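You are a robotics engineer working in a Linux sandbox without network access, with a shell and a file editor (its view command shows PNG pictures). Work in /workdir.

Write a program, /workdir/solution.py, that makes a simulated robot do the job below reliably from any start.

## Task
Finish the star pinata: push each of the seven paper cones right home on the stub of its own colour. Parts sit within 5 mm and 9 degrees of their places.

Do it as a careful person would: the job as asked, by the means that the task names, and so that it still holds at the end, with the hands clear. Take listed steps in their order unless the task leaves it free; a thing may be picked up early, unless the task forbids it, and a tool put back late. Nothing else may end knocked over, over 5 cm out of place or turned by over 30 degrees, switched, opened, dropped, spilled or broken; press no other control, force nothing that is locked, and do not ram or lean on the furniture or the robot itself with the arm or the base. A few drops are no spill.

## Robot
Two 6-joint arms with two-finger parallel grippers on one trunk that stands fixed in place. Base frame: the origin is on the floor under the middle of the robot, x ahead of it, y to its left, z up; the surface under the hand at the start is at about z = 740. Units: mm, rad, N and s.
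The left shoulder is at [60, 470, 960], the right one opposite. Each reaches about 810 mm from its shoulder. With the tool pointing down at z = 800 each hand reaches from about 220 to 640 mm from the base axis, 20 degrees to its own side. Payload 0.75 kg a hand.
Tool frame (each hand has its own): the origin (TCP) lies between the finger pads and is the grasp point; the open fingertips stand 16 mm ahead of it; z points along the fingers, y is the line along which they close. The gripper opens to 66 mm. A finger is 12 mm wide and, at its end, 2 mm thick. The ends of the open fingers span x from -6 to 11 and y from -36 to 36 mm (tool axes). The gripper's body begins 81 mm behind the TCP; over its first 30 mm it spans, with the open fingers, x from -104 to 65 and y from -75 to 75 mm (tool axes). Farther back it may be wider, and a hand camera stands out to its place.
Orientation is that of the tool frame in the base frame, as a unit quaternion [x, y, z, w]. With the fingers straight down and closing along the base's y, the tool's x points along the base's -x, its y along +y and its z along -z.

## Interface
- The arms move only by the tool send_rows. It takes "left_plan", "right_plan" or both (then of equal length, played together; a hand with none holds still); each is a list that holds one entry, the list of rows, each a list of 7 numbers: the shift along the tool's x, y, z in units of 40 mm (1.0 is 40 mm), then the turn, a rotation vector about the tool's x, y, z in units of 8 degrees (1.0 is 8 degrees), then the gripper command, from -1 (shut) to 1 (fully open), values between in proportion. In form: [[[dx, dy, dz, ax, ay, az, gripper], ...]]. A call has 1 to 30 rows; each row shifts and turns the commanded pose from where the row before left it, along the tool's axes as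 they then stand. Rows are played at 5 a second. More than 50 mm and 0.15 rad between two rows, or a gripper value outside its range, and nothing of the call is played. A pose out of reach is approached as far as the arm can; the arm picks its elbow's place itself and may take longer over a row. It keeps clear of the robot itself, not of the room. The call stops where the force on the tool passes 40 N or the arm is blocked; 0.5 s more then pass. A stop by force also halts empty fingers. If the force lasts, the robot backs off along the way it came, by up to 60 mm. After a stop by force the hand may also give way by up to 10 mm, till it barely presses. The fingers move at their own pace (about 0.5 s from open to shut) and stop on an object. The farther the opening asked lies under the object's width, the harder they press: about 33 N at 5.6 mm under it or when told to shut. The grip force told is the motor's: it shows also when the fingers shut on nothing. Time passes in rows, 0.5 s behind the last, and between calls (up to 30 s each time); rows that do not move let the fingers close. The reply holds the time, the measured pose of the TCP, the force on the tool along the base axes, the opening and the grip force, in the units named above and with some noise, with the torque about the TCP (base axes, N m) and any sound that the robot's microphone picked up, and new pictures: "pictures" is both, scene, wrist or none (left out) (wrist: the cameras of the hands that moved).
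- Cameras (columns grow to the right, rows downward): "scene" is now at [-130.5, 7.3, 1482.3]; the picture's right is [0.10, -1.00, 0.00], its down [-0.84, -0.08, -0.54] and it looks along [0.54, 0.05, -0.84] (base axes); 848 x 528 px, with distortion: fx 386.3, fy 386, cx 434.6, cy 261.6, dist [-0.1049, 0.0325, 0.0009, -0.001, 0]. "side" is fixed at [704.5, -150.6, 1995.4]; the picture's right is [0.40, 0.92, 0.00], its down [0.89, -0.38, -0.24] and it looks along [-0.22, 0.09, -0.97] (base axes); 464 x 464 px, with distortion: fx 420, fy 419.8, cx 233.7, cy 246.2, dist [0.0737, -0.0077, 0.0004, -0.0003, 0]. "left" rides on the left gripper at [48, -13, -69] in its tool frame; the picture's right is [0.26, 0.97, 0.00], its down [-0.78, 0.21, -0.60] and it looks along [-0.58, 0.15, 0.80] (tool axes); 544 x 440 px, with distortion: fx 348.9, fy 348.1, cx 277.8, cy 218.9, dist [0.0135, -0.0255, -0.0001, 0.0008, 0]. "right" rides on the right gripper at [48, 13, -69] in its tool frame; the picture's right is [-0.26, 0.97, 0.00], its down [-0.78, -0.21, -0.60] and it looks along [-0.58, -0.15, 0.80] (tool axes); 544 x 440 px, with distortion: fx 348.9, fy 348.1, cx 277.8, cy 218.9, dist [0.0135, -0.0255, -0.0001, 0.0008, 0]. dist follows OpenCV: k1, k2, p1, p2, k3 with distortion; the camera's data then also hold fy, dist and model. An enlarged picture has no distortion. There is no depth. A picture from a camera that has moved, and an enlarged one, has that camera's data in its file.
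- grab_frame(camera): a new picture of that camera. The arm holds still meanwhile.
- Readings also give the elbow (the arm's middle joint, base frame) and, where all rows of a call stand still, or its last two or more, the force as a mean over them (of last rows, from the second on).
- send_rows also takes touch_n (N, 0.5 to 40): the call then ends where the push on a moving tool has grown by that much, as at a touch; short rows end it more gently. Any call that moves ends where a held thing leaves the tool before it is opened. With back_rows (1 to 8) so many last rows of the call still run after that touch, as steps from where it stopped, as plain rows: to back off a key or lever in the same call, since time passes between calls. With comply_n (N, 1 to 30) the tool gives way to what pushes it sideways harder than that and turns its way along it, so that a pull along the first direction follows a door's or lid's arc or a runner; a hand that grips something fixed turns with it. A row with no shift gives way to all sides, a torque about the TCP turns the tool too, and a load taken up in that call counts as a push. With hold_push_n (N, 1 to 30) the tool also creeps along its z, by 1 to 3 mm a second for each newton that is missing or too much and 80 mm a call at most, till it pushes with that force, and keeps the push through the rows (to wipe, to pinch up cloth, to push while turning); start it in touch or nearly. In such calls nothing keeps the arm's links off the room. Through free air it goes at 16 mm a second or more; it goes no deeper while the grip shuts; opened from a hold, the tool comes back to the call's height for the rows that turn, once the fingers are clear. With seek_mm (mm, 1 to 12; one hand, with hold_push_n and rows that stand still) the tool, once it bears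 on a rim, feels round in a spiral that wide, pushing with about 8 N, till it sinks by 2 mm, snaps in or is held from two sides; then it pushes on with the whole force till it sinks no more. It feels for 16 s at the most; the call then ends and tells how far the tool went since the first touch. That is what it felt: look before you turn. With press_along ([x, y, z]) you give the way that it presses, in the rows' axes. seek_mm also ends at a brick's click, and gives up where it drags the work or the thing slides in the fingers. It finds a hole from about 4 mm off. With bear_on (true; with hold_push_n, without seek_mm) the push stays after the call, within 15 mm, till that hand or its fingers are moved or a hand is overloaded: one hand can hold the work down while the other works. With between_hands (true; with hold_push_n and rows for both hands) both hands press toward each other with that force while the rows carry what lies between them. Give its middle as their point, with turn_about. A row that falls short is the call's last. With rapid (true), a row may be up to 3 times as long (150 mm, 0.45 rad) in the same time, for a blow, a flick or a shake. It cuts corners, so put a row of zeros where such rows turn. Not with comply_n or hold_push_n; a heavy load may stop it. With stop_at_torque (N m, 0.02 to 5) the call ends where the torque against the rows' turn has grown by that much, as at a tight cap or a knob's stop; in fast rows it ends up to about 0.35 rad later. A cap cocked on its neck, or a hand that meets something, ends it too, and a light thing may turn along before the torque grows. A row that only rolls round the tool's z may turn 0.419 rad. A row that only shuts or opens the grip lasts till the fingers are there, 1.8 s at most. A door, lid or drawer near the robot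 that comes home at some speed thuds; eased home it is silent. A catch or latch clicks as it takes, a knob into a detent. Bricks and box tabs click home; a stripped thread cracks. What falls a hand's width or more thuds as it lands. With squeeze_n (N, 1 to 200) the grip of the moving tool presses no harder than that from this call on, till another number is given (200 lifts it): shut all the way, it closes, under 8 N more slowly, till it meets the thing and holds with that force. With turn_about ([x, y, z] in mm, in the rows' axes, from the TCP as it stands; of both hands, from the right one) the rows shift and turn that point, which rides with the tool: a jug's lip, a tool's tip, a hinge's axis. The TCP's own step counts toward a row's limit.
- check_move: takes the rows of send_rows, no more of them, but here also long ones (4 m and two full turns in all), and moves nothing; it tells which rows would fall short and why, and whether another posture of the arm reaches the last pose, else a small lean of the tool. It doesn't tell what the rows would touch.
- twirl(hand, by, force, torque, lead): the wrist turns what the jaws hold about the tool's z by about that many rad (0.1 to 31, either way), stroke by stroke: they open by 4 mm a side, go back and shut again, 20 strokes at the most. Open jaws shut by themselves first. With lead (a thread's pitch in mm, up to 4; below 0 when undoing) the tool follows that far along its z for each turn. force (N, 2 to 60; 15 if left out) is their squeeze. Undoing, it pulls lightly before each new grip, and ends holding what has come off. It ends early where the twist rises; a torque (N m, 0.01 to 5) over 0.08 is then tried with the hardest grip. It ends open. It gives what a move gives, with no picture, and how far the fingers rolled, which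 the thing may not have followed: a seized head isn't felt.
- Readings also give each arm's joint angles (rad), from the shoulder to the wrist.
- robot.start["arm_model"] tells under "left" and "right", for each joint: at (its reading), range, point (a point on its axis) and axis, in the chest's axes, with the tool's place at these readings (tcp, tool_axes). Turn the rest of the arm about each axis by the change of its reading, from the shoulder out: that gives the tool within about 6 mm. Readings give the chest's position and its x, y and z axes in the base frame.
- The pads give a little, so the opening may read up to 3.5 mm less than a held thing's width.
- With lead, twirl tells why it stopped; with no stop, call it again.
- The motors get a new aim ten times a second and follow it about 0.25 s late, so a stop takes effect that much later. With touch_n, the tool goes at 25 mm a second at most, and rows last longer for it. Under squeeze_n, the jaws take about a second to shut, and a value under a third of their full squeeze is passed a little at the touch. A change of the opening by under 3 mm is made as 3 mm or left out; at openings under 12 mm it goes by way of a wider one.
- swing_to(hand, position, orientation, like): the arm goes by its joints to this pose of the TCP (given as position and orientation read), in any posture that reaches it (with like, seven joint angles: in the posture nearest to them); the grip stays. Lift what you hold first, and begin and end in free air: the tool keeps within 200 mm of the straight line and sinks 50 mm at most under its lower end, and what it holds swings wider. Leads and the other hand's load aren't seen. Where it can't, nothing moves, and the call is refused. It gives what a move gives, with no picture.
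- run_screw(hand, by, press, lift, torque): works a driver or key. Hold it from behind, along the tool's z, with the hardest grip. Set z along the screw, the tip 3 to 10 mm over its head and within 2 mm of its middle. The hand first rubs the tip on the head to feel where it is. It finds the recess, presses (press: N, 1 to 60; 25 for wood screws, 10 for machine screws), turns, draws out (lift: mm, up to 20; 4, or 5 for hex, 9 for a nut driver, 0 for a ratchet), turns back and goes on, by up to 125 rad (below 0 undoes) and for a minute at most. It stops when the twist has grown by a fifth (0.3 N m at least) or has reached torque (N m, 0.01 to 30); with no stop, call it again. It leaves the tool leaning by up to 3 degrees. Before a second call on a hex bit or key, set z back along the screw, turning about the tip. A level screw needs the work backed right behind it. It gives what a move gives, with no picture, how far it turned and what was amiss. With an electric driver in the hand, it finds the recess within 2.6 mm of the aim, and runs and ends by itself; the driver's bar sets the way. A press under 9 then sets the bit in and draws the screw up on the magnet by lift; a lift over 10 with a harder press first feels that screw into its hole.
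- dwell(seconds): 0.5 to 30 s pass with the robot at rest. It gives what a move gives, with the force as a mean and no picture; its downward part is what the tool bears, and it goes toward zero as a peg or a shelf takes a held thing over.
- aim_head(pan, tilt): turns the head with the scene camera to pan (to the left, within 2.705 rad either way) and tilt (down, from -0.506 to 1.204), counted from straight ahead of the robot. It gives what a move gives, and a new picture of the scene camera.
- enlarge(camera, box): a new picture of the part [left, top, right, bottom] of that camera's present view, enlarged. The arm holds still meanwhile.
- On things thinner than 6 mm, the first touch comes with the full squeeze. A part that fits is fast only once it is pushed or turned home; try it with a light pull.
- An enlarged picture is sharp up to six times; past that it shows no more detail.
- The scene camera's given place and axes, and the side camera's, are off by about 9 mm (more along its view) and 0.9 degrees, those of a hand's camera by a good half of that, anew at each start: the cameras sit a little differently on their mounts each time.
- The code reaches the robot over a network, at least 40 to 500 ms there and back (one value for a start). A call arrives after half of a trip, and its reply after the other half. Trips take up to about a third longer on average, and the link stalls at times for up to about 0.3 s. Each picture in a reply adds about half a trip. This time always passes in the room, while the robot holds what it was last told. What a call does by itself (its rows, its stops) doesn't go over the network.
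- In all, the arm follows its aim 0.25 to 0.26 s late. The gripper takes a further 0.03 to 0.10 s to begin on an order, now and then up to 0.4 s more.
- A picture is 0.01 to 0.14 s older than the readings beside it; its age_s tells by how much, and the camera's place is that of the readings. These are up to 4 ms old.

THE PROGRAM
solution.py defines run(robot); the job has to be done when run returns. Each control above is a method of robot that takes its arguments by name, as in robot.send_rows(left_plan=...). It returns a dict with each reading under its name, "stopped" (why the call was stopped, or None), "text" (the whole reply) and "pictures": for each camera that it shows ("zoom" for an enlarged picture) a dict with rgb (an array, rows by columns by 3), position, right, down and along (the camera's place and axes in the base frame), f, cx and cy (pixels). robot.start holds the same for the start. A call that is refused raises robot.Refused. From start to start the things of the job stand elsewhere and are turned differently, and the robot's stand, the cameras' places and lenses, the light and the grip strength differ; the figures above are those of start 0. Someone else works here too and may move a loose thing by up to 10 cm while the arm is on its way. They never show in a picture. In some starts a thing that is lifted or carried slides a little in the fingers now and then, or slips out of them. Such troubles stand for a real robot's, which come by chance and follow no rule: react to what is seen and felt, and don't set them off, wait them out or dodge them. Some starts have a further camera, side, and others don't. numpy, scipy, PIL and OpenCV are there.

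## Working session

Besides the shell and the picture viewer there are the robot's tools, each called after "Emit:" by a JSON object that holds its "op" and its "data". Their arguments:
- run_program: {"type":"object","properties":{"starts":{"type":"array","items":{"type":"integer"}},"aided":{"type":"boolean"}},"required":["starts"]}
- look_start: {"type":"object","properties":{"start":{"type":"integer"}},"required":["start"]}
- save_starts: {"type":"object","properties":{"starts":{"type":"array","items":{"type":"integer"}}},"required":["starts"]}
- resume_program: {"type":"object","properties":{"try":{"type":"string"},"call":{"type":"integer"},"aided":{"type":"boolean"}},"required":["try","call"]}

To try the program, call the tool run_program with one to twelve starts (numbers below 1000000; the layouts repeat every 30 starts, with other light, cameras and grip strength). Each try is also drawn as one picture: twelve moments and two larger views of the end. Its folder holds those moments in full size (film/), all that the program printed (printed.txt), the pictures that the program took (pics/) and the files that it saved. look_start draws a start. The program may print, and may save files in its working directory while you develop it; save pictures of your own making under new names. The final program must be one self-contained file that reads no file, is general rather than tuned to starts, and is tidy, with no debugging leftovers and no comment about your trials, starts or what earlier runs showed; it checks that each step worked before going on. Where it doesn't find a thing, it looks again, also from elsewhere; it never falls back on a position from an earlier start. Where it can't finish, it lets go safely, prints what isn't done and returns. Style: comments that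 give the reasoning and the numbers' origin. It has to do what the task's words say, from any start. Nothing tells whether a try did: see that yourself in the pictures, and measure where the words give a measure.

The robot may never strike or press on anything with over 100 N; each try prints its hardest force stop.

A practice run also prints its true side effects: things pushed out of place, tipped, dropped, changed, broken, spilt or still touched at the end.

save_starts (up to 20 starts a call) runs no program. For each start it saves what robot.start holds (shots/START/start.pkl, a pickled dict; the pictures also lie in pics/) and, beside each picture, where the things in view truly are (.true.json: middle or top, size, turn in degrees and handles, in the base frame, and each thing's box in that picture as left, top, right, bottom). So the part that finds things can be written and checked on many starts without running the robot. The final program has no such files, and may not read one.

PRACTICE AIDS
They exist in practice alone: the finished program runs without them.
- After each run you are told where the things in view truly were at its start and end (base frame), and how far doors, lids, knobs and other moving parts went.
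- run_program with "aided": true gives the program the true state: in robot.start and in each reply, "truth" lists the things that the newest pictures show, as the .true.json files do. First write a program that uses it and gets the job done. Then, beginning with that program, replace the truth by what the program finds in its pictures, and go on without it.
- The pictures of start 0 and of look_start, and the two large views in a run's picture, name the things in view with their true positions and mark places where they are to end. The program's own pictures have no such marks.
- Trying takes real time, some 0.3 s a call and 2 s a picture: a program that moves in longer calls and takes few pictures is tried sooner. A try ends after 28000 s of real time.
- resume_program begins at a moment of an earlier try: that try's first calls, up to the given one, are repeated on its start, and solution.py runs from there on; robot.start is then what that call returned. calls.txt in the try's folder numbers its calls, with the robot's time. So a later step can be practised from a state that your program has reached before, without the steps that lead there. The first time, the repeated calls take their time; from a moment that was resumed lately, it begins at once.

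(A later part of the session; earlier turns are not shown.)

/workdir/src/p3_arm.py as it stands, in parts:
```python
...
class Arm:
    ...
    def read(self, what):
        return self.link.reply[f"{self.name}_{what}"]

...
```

View /tmp/m.jpg

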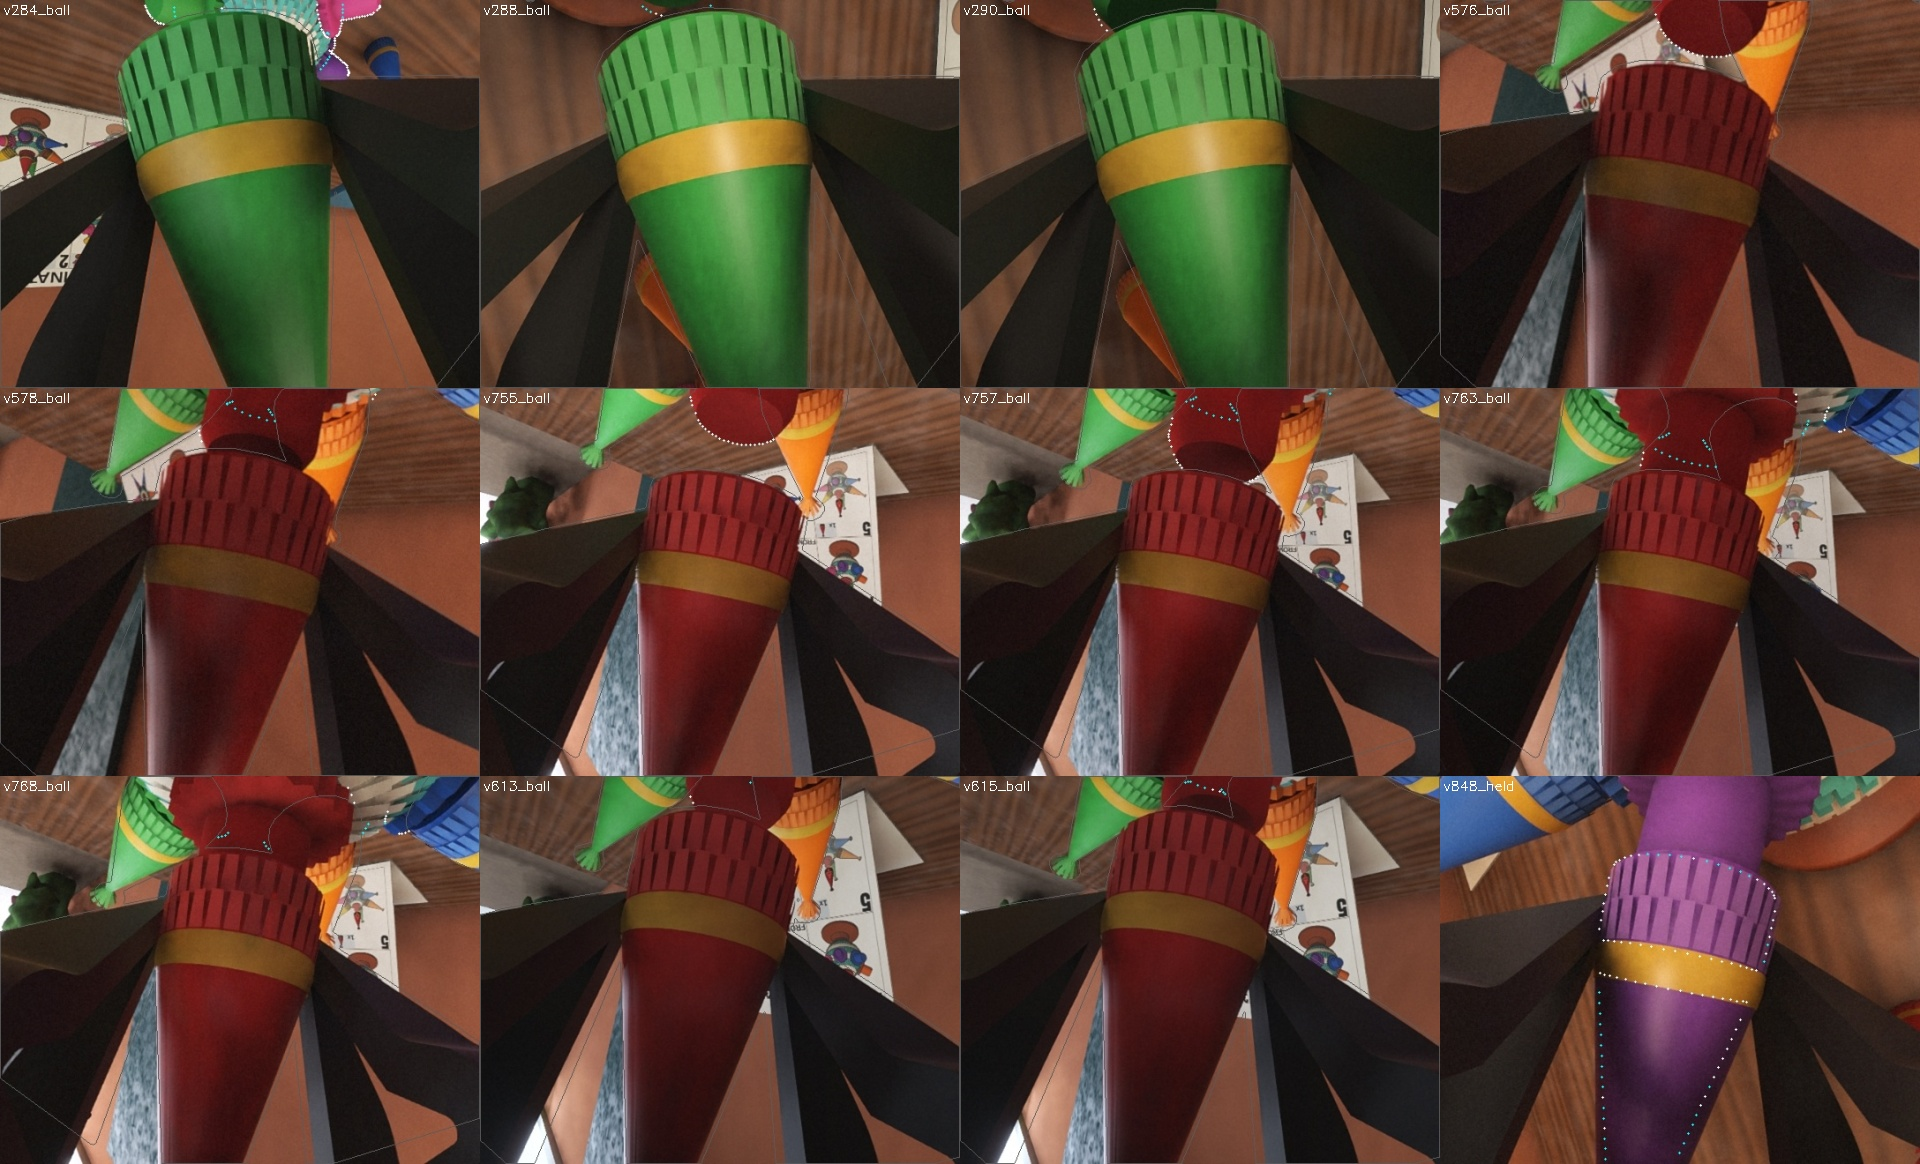

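```bash
cd /workdir; python3 - <<'E'
import re
for s in (5,14,17,21,26,1,4,6,8,9):
    L=open(f'runs/021_start{s}/printed.txt').read().split('\n');seq=[];
    for l in L:
        if ' push ' in l:
            m=re.match(r'c(\d+) t\d+ push (\w+) \[(.*?)\] \[(.*?)\] lag \[(.*?)\] F \[.*?\] true \[(.*?)\] (\d+)',l)
            f=lambda x:','.join('%.0f'%float(v) for v in x.split())
            if m:seq.append((m[1],m[2],f"{f(m[3])}/{f(m[4])} T{f(m[6])}/{m[7]}"))
        elif seq and ('Trouble' in l or 'SURVEY' in l):
            if seq[0][1]!='red':print(s,'c'+seq[0][0],seq[0][1][:2],'JAM' if 'Trouble' in l else 'ok ',' | '.join(x[2] for x in seq[:4]))
            seq=[]
E
```

```text
5 c113 ye JAM -0,1,32/0,0 T-2,-2,32/67 | 1,-1,27/-0,0 T-0,-2,27/68 | 2,-1,26/-0,-0 T1,-2,26/68 | 2,-1,26/-0,-0 T1,-2,25/68
5 c147 ye JAM 0,2,29/-1,0 T-4,-1,29/67 | 3,-1,26/-1,-0 T0,-3,25/67 | 3,-0,24/-1,-0 T-0,-2,24/67 | 4,-0,22/-1,0 T-1,-2,22/67
5 c181 ye JAM 4,-1,27/-1,-0 T1,-1,26/68 | 3,0,25/-2,0 T-1,-1,23/68 | 3,-0,24/-2,0 T-1,-1,23/68 | 3,-0,21/-2,0 T-0,-0,20/68
5 c249 gr ok  0,-0,27/-0,-0 T-1,-0,27/68 | -0,0,1/0,-0 T-1,-1,1/68
5 c301 or ok  1,-1,27/-0,-0 T0,-2,27/68 | 1,-0,18/-1,-0 T-1,-1,18/68 | 0,-0,1/-1,0 T-1,-1,1/68
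5 c355 pi ok  -0,0,27/0,-0 T-1,0,27/68 | 1,-0,25/-2,-0 T-2,1,24/67 | 1,-0,3/-3,-1 T-2,1,3/65 | -0,-0,1/-0,-1 T-1,1,1/67
5 c432 bl ok  1,2,28/-0,-0 T0,3,28/67 | 1,1,24/-0,-0 T-0,1,24/67 | 0,-0,4/-0,-0 T-0,1,5/67 | -0,-0,1/0,0 T-0,1,0/68
5 c542 ye JAM 0,2,30/0,-0 T-3,-1,30/67 | 1,-0,20/-0,0 T-2,-2,20/66 | 2,-0,19/-0,0 T-2,1,19/66 | -0,-0,3/1,1 T-2,1,4/67
5 c581 ye ok  2,-1,28/-0,0 T0,0,28/67 | 1,-0,8/-0,0 T-1,-1,9/67 | -1,-1,1/1,1 T-2,2,2/67 | -1,0,1/1,0 T-1,2,2/67
5 c629 pu ok  -0,0,27/-0,0 T-1,2,27/68 | -0,0,1/0,-0 T-1,1,2/68
14 c121 ye ok  -1,-0,30/0,-0 T-2,-3,31/67 | 1,0,24/1,-0 T-1,-2,25/67 | -0,-0,4/0,-0 T-1,-1,4/67 | -1,0,0/2,0 T-1,-0,1/68
14 c198 gr ok  1,0,27/0,-0 T2,-3,28/70 | -1,-0,1/-3,-0 T-0,1,0/68
14 c247 or ok  0,1,27/-0,0 T-1,-1,26/68 | 1,-0,19/-0,-0 T-0,-0,19/68 | 0,0,4/-0,1 T-1,1,4/68 | 0,0,1/-0,0 T-1,1,1/68
14 c300 pi ok  -1,-1,29/0,-0 T-2,0,29/69 | 0,-0,9/0,-0 T0,-1,9/69 | 0,-0,7/0,-0 T1,-1,7/69 | -0,-0,1/0,-0 T0,-1,1/69
14 c350 pu ok  0,1,26/-0,0 T-0,2,27/68 | 1,-1,1/0,0 T0,0,1/68
14 c471 bl ok  0,-1,28/-0,0 T-2,1,27/68 | -0,-1,1/1,-0 T0,0,0/68
17 c261 ye ok  -1,-1,27/0,0 T-1,1,27/68 | -0,-0,1/-0,-0 T0,1,1/68
17 c315 gr ok  2,1,26/-0,-0 T-0,1,27/68 | 1,-0,19/-1,0 T-0,-0,19/68 | 1,0,15/-1,-0 T-0,-0,16/68 | 1,0,2/-1,0 T-0,0,2/68
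17 c366 or ok  0,0,30/-1,-0 T-1,-1,29/68 | -1,0,1/-0,-0 T-1,-0,0/68
17 c412 or ok  0,-0,2/0,0 T2,1,2/68 | -0,0,1/0,0 T0,1,0/68
17 c455 bl JAM -0,1,28/0,-0 T-2,-0,28/68 | 2,0,20/-0,-1 T-1,-2,20/68 | 1,-0,12/-0,-1 T0,-2,12/68 | -0,-0,4/-0,-1 T0,-2,4/68
17 c492 bl ok  0,1,29/0,-1 T-1,-1,28/68 | 1,0,2/1,-1 T2,-0,1/69 | 1,0,1/0,-1 T2,-0,1/68 | 1,-0,1/0,-1 T2,-0,1/68
17 c593 pi JAM -0,-1,28/0,0 T1,-1,29/68 | 0,1,27/-0,-0 T-1,-1,27/68 | 0,0,26/-1,-0 T-2,-1,26/68 | 1,0,26/-1,-0 T-1,-1,26/68
17 c625 pi JAM -0,2,29/0,0 T-3,-1,30/68 | 2,-0,25/-2,-0 T-1,-3,25/67 | 2,-0,24/-4,-0 T-1,-4,24/67 | 2,-0,18/-8,-0 T-4,-7,18/64
17 c657 pi JAM 0,1,27/-0,0 T-1,-2,27/68 | 1,-0,25/-1,-0 T-1,-3,25/68 | 1,-0,25/-1,0 T-1,-3,25/68 | 2,0,24/-1,-0 T-0,-2,24/68
17 c688 pi JAM -0,-0,27/0,-0 T0,-1,28/68 | 1,-0,20/-1,-0 T0,-1,20/68 | -0,0,19/-0,-0 T-0,-2,19/68 | 0,0,17/-0,-0 T0,-2,16/68
17 c718 pi ok  0,1,28/0,-0 T0,-1,28/68 | -0,0,3/-0,-0 T0,-1,4/68 | -0,-0,1/1,-0 T1,-0,1/69
21 c167 ye ok  0,1,28/-0,-0 T-1,-1,28/68 | -0,0,2/-2,0 T-2,-1,2/67 | -1,0,2/-1,1 T-2,-1,1/67 | -1,1,1/0,1 T-1,-1,2/67
21 c223 or JAM 0,1,29/-0,0 T-3,-3,28/67 | 0,-1,27/-1,0 T-1,-1,27/67 | 1,-0,26/-0,0 T-2,-2,26/67 | 2,-0,25/-1,1 T-1,-0,25/67
21 c257 or JAM -0,0,28/-0,0 T-3,-3,28/67 | 1,-1,26/-0,0 T-1,-2,27/67 | 1,-1,25/-0,0 T-1,-2,25/67 | -0,-0,5/1,1 T-1,2,5/67
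21 c297 or ok  -0,0,26/0,0 T-2,-0,26/68 | 1,-0,20/0,1 T-1,0,20/67 | -0,-0,1/0,0 T-1,0,2/68
21 c352 pi ok  -0,-0,28/0,-0 T-0,1,29/69 | 1,-0,23/-0,0 T1,1,23/69 | 1,-0,22/0,0 T0,2,22/69 | 0,-0,2/0,-0 T0,-1,3/68
21 c408 gr ok  0,-1,28/0,-0 T-2,-2,27/67 | 1,0,5/0,-1 T-1,-1,6/67 | 1,-0,1/0,-0 T-1,-1,1/67
21 c474 pu JAM -0,-1,27/-0,-0 T-1,0,27/68 | 0,-0,1/-1,0 T-1,-0,1/68
21 c524 bl ok  -1,0,27/-0,-0 T-0,1,27/68 | -0,-1,12/-1,0 T0,1,11/68 | -0,0,1/-0,-0 T1,1,1/68
26 c145 ye ok  -2,1,28/1,0 T-2,-3,29/67 | 1,-0,24/-0,-0 T0,-3,24/67 | 0,-0,8/0,0 T-1,-1,8/67 | 0,-1,2/1,0 T0,-2,3/67
26 c200 gr ok  0,0,25/3,0 T-0,0,27/68 | -0,0,1/-1,0 T0,2,1/68
26 c251 pi ok  -0,-0,28/-0,-0 T-0,-1,28/68 | 3,-0,8/-5,-1 T-3,1,9/64 | 1,0,2/-4,-1 T-2,1,3/65 | 0,-0,1/-2,-2 T-2,0,3/66
26 c303 pu ok  0,-1,27/2,1 T-1,0,28/69 | 0,0,0/3,1 T1,1,2/68
26 c402 bl ok  1,-0,26/0,-0 T1,-2,26/69 | 0,-0,3/0,-0 T0,-1,3/68 | 0,0,1/-0,0 T0,-2,1/68
26 c474 or ok  0,1,27/0,0 T0,0,28/69 | 0,0,4/-0,0 T-1,0,4/68 | 0,-0,0/-0,-0 T0,-0,0/68
1 c150 ye ok  0,-0,28/1,-0 T-0,-2,28/67 | 1,0,22/0,0 T-1,-1,22/67 | 1,0,20/0,0 T-1,-1,20/67 | -1,-0,2/1,1 T-1,2,4/67
1 c202 gr ok  0,-0,27/-0,-0 T-3,-1,28/67 | 1,-0,3/-0,-0 T-3,-0,3/66 | 1,0,1/0,0 T-4,-0,2/67
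1 c254 or JAM 0,-0,28/0,0 T-2,-1,28/67 | 1,-0,26/-2,0 T-3,-4,26/65 | 2,-0,24/-11,0 T-10,-8,22/59
1 c285 or ok  -0,0,27/-0,-0 T-2,-1,26/68 | -0,-0,3/0,1 T-1,1,3/67 | -0,-0,1/0,1 T-1,0,2/67 | 0,-0,1/0,1 T-1,0,2/67
1 c340 pi ok  -0,0,29/-0,-0 T-0,1,28/68 | 1,0,24/-1,0 T-0,1,24/68 | 0,0,14/-0,-0 T0,-1,14/68 | -0,-0,1/-0,-0 T-0,-0,2/68
1 c392 pu ok  2,-0,27/-0,0 T-1,-2,28/67 | 2,-0,4/-4,0 T-3,-1,5/66 | 1,0,1/-1,-1 T-0,0,0/68
1 c442 bl JAM 1,1,27/-0,0 T1,2,27/68 | 0,0,25/-8,1 T-5,8,23/63 | 1,0,20/-16,1 T-8,14,17/59
1 c501 bl ok  -0,1,28/-0,0 T0,2,28/69 | 1,1,26/-1,1 T0,2,25/69 | -1,-0,3/-0,-0 T-0,-0,2/68 | 0,-0,2/-0,0 T0,-0,1/68
4 c115 ye ok  1,-0,28/-0,0 T0,-1,28/69 | 0,0,16/1,0 T1,1,16/69 | 0,0,2/2,-0 T2,1,0/70 | 1,0,2/1,-1 T1,1,1/69
4 c211 gr ok  1,-0,26/0,0 T-1,1,25/67 | 0,-0,1/0,-1 T0,0,0/68
4 c265 pi JAM -2,2,31/-0,1 T-8,9,31/66 | -2,3,31/-1,0 T-7,9,31/65 | -2,3,31/-2,1 T-7,9,31/65 | -2,4,31/-2,1 T-8,10,31/65
4 c329 or ok  1,-0,28/-0,0 T-1,0,28/67 | 0,-0,14/-0,0 T-1,0,13/67 | -0,-0,1/0,1 T-1,2,1/67
4 c381 pi ok  3,1,30/0,-0 T2,1,30/67 | 1,-0,3/0,-1 T-1,-1,3/67 | 0,-0,1/0,-1 T-1,1,1/67 | -0,-0,1/0,-1 T-1,-2,1/67
4 c435 pu ok  -1,-1,28/0,-0 T-1,-1,28/69 | 0,-0,7/-1,0 T-0,2,7/68 | -0,-0,3/-0,0 T-0,2,3/68 | 0,-1,1/-0,1 T0,1,1/69
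4 c511 bl JAM -1,-0,28/0,0 T0,1,28/69 | 1,0,22/-0,-0 T0,-0,23/68 | 0,0,20/-0,-0 T0,1,20/68 | -0,-1,11/-0,0 T-0,1,11/69
4 c544 bl ok  -0,-2,27/0,0 T0,1,27/70 | 0,-0,2/0,-0 T2,1,2/70 | 1,0,1/0,0 T2,1,1/70
6 c118 ye ok  -1,-0,28/2,-0 T0,-2,30/68 | 1,-0,24/2,-1 T1,-2,25/68 | -0,-0,0/2,-1 T1,-1,0/68
6 c171 gr JAM 0,1,27/0,-0 T-1,-1,28/68 | 2,0,23/-5,-1 T-4,-6,22/65 | 3,-0,21/-8,-2 T-5,-8,20/63 | 2,0,16/-9,-1 T-6,-7,15/62
6 c207 gr ok  0,1,27/1,0 T0,1,28/69 | 1,0,1/0,-0 T1,-0,1/68
6 c254 pi ok  -0,-1,27/0,-0 T-1,-1,27/68 | -0,0,7/0,-0 T0,-1,6/68 | 0,-1,1/-0,-0 T0,-1,1/68
6 c305 pu ok  2,-2,27/-0,0 T2,-2,27/69 | -1,0,1/-1,0 T0,-2,0/68
6 c358 bl JAM 0,0,27/-0,0 T-1,0,28/68 | 0,0,26/0,-1 T-1,-1,26/67 | 1,-0,26/0,-1 T-1,-1,26/67 | 1,-0,20/0,-2 T-0,-1,21/67
6 c390 bl JAM 1,1,27/-0,-0 T0,-0,27/68 | 1,0,25/-0,0 T-1,-0,25/68 | 1,0,25/-0,-0 T-1,0,25/68 | -0,0,7/0,-1 T-0,-1,8/68
6 c425 bl ok  -1,0,28/3,-1 T2,-0,28/71 | 0,-1,19/4,0 T4,-2,18/72 | -1,0,2/4,-0 T4,-1,3/72 | -0,-0,2/4,-0 T4,-2,2/72
6 c520 or ok  -0,1,28/-0,-0 T-1,2,28/69 | 1,0,25/-1,-1 T1,-3,25/69 | 1,-0,24/-1,-2 T2,-3,23/69 | 0,-0,2/-1,-1 T0,-3,1/69
8 c114 ye ok  1,-1,27/0,0 T1,-1,27/68 | -0,-0,17/-0,0 T-1,1,17/67 | 0,0,15/-0,1 T-1,1,14/67 | -0,-0,1/0,0 T-0,-0,2/68
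8 c167 gr JAM 1,-1,27/-0,0 T-2,-1,28/67 | 2,-0,15/-10,-1 T-11,-5,14/59
8 c200 gr ok  0,0,27/1,-0 T-0,2,26/68 | -1,1,1/2,-0 T1,2,1/68
8 c247 or JAM 1,-0,26/-1,0 T-2,0,27/67 | 2,-0,18/-13,1 T-10,-7,17/57
8 c277 or ok  -0,1,27/-0,1 T-2,-0,27/68 | 0,0,8/-1,0 T-1,-2,9/68 | 0,0,1/-1,0 T-0,1,2/68
8 c332 pi ok  1,0,27/0,-0 T-0,1,26/68 | 1,-0,25/-1,0 T-1,1,25/67 | 1,-1,23/-2,-0 T-2,1,23/67 | 1,0,1/-1,-1 T-1,0,2/67
8 c384 pu ok  0,1,28/-0,-0 T-2,2,28/67 | 1,-0,5/-0,-0 T-2,1,5/67 | 0,-0,1/0,-0 T-1,1,1/67
8 c453 bl ok  0,0,27/-0,-0 T-1,2,26/68 | 1,0,12/-0,0 T-0,0,13/68 | 1,0,4/-0,0 T0,1,4/68 | 1,-0,3/-0,0 T-2,1,4/68
9 c145 ye JAM 1,-1,30/0,-0 T2,-1,29/69 | 1,1,24/-4,-0 T-3,-7,25/65 | 1,1,22/-9,0 T-4,-9,21/64
9 c178 ye ok  -1,0,28/1,-0 T1,-2,29/68 | -1,0,3/1,0 T1,-1,3/68 | -1,0,1/1,-0 T0,-0,1/68 | 0,0,1/1,0 T0,1,1/68
9 c234 gr ok  0,1,27/-0,-0 T-2,0,27/67 | -1,0,2/1,0 T-2,0,2/68 | -0,0,1/0,0 T-0,0,0/68
9 c287 or JAM -1,-0,31/0,0 T-2,-2,32/67 | -0,0,28/0,0 T-2,-2,27/67 | 2,-0,15/-5,-0 T-4,-3,15/64 | 1,-1,8/-4,1 T-3,-2,8/64
9 c324 or JAM -0,0,27/-0,-0 T-0,-1,27/68 | 0,-0,23/-10,-1 T-6,-8,22/62
9 c387 or JAM -0,-1,28/-1,-0 T-2,-3,29/68 | 1,-0,20/-12,-0 T-8,-7,18/59
9 c418 or ok  -1,1,28/-0,0 T-2,-2,29/67 | -1,1,27/-1,0 T-2,-1,28/67 | 0,0,0/-0,0 T-0,-1,2/68
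9 c471 pi JAM -0,0,28/0,-0 T-0,-0,29/68 | 1,0,24/-4,0 T-2,2,24/66 | 0,0,18/-4,0 T-2,2,18/65 | 1,0,7/-3,-0 T-2,3,7/65
9 c506 pi ok  -2,0,28/0,0 T-0,1,29/69 | -0,-0,19/-0,-0 T-0,-0,19/68 | 0,0,1/-0,-0 T0,1,1/68
9 c554 pu ok  -0,-1,26/0,0 T0,-1,28/69 | 1,-0,1/-1,0 T0,0,2/69
9 c599 bl ok  0,-0,29/0,0 T1,1,29/69 | 0,-0,24/-1,0 T1,2,24/69 | 1,-1,4/-2,0 T0,-0,4/68 | 0,-0,1/-2,-0 T0,1,1/68
```

```bash
cd /workdir && ls && wc -l src/*.py dev/*.py && cat dev/hook.py
```

```text
dev
ov.py
pics
runs
shots
solution.py
src
start0
   171 src/p1_base.py
   405 src/p2_see.py
   293 src/p3_arm.py
   458 src/p4_plan.py
   477 src/p5_job.py
    15 dev/an3.py
    19 dev/an4.py
    34 dev/an5.py
    13 dev/cal1.py
    16 dev/cal2.py
    26 dev/cal3.py
    25 dev/col.py
    33 dev/e1.py
    33 dev/e2.py
    31 dev/e3.py
     6 dev/ed.py
    42 dev/ev.py
    42 dev/fing.py
    96 dev/hook.py
    87 dev/lib0.py
    14 dev/mont.py
   125 dev/per0.py
    13 dev/plat.py
    32 dev/refit.py
    42 dev/t_plan.py
    24 dev/t_plan2.py
    13 dev/t_plan3.py
    17 dev/t_see.py
    41 dev/x1.py
    76 dev/x2.py
    34 dev/x3.py
    18 dev/x4.py
    34 dev/x5.py
    29 dev/x6.py
  2834 total

# ---------------- dev hooks (not in final) ----------------
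import time as _time
np.set_printoptions(precision=1,suppress=True,linewidth=220)
NAMES='pink yellow green orange blue purple red'.split()
_S={'n':0,'job':None,'calls':0}
def truth(link,name):
    return [t for t in link.reply.get('truth') or [] if t['name']==name]
def draw(view,name,bodies,hid=None):
    im=np.ascontiguousarray(view.rgb[:,:,::-1]).astype(np.uint8)
    if hid is not None:
        cs,_=cv2.findContours(hid,cv2.RETR_LIST,cv2.CHAIN_APPROX_SIMPLE);cv2.drawContours(im,cs,-1,(90,90,90),1)
    for shape,body,hidden,ball in bodies:
        P,N,o,f,n=match_outline(view,shape,body,4,hidden,ball)
        for u,ok in zip(view.project(P),f):
            cv2.circle(im,tuple(int(x) for x in np.round(u)),1,(255,255,255) if ok else (255,255,0),-1)
    cv2.imwrite(f"v{_S['calls']:03d}_{name}.jpg",im)
def true_ball(link):
    t=truth(link,'pinata ball')
    return ball_pose(*t[0]['centre'][:2],(t[0]['yaw']+180)*DEG) if t else None
def rel_truth(link,name):
    Bt=true_ball(link)
    if Bt is None:return ''
    o=[(carry(inv(Bt@stub_frame(name)),np.array([t['centre']]))[0]-[0,0,60.5+SEAT],t['tilt']) for t in truth(link,'paper cone')]
    return 'true %s %s'%min(o,key=lambda x:np.linalg.norm(x[0])) if o else ''
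def log(what,*a):
    job=_S['job'];link=job.link;t=f"c{_S['calls']} t{link.reply['time']:.0f} {what}"
    def d(g,s):
        x=twist(g,s);return f'{x[:3]} {x[3:]/DEG}'
    if what=='see_ball':
        arm,view,guess,ball,share,hid=a;print(t,f'{share:.2f}',d(guess,ball));draw(view,'ball',[(ball_shape(job.layout.seated),ball,hid,ball)],hid)
    elif what=='see_cone':
        arm,view,guess,cone,share,c=a;print(t,c,f'{share:.2f}',d(guess,cone));draw(view,c,[(cone_shape(c),cone,None,None)])
    elif what=='see_held':
        arm,view,cone,share,c=a;g=job.carried.grip
        print(t,c,f'{share:.2f}',d(pose(),(CONE_GRIP if g is None else g)@arm.held@cone),'gap',arm.read('finger_gap'));draw(view,'held',[(cone_shape(c),arm.hand@arm.held@cone,None,None)])
    elif what=='push':
        arm,c,cone=a;print(t,c,cone[:3,3],cone[:2,2]/DEG,'lag',twist(arm.hand,arm.frames(arm.goal)[2])[:3],'F',arm.read('wrist_force'),rel_truth(link,c))
    elif what=='carry':
        arm,=a;x=twist(arm.hand,arm.frames(arm.goal)[2]);tb=None
        if 'truth' in link.reply:link.picture(arm.name);tb=truth(link,'pinata ball')
        print(t,'lag',x[:3],x[3:]/DEG,'F',arm.read('wrist_force'),arm.read('finger_gap'),(tb[0]['centre'],tb[0]['yaw'],tb[0]['tilt']) if tb else '')
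    elif what=='plan':
        c,p=a;print(t,c,p.arm.name,f'{p.mark:.0f}',p.joints/DEG)
    elif what=='stroke':
        tg,p,path=a;print(t,p.arm.name,'to',tg[:2,3],round(yaw_of(tg)/DEG),len(path),p.joints/DEG)
    else:print(t,*a)
_init=Job.__init__
def init(self,robot):
    _S.update(job=self,calls=0);_init(self,robot)
Job.__init__=init
_call=Link.call
def call(self,*a,**k):
    r=_call(self,*a,**k);_S['calls']+=1
    for l in r['text'].split('\n'):
        if 'heard' in l:print('c%d'%_S['calls'],l)
    return r
Link.call=call
_survey=Job.survey
def survey(self):
    _survey(self);L=self.layout
    print(f"c{_S['calls']} t{self.link.reply['time']:.0f} SURVEY ball",L.ball[:2,3],round(yaw_of(L.ball)/DEG,1),'loose',' '.join(f"{c[:2]}{'' if upright(p) else 'L%d'%(np.arctan2(p[1,2],p[0,2])/DEG)}({p[0,3]:.0f},{p[1,3]:.0f})" for c,p in L.loose.items()),
      'seated',' '.join(f"{c[:2]}{p[:3,3]-[0,0,SEAT]}{p[:2,2]/DEG}" for c,p in L.seated.items()),'missing',self.missing(),'leaf',None if L.leaflet is None else L.leaflet[0][:2,3].round())
    if 'truth' in self.link.reply:
        self.link.picture('scene');B=true_ball(self.link)
        if B is not None:print('    true ball',B[:2,3],round(yaw_of(B)/DEG),' '.join(f'{c[:2]} {rel_truth(self.link,c)[5:]}' for c in L.seated))
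Job.survey=survey
_refit=Arm.refit
def refit(self):
    _refit(self)
    if len(self.sightings) in (3,6,9):print('      errors',self.name,len(self.sightings),self.errors[:6]/DEG,self.errors[6:9],self.errors[9:]/DEG)
Arm.refit=refit
import pickle as _pk
_fit=fit_outline
_S['fits']=[]
def fit_outline(view,shape,guess,doubt,search,hidden=None,ball=None,start=None):
    out=_fit(view,shape,guess,doubt,search,hidden,ball,start)
    import sys
    _S['fits'].append(dict(call=_S['calls'],who=sys._getframe(1).f_code.co_name,camera=view.camera,focal=view.focal,middle=view.middle,dist=view.dist,size=view.size,
        shape=[(f,c,'cone' if o is CONE_OUTLINE else 'mouth' if o is MOUTH_OUTLINE else 'stub' if o is STUB_OUTLINE else 'ros') for f,c,o in shape],guess=guess,doubt=doubt,search=search,
        hidden=None if hidden is None else cv2.imencode('.png',hidden)[1],ball=ball,start=start,out=out,key=float(view.rgb[::7,::7].sum(dtype=np.float64))))
    return out
_run=run
class _Abort(Exception):pass
_tinit=Trouble.__init__
def _ti(self,*a):
    _tinit(self,*a);_S['troubles']=_S.get('troubles',0)+1
    if _S['troubles']>MAXT:raise _Abort(a)
Trouble.__init__=_ti
MAXT=7
def run(robot):
    _S.update(troubles=0,fits=[]);t0=_time.time()
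    try:_run(robot)
    except _Abort as e:print('ABORT',e)
    finally:
        _pk.dump(_S['fits'],open('fits.pkl','wb'));print('real',round(_time.time()-t0),'calls',_S['calls'])
```

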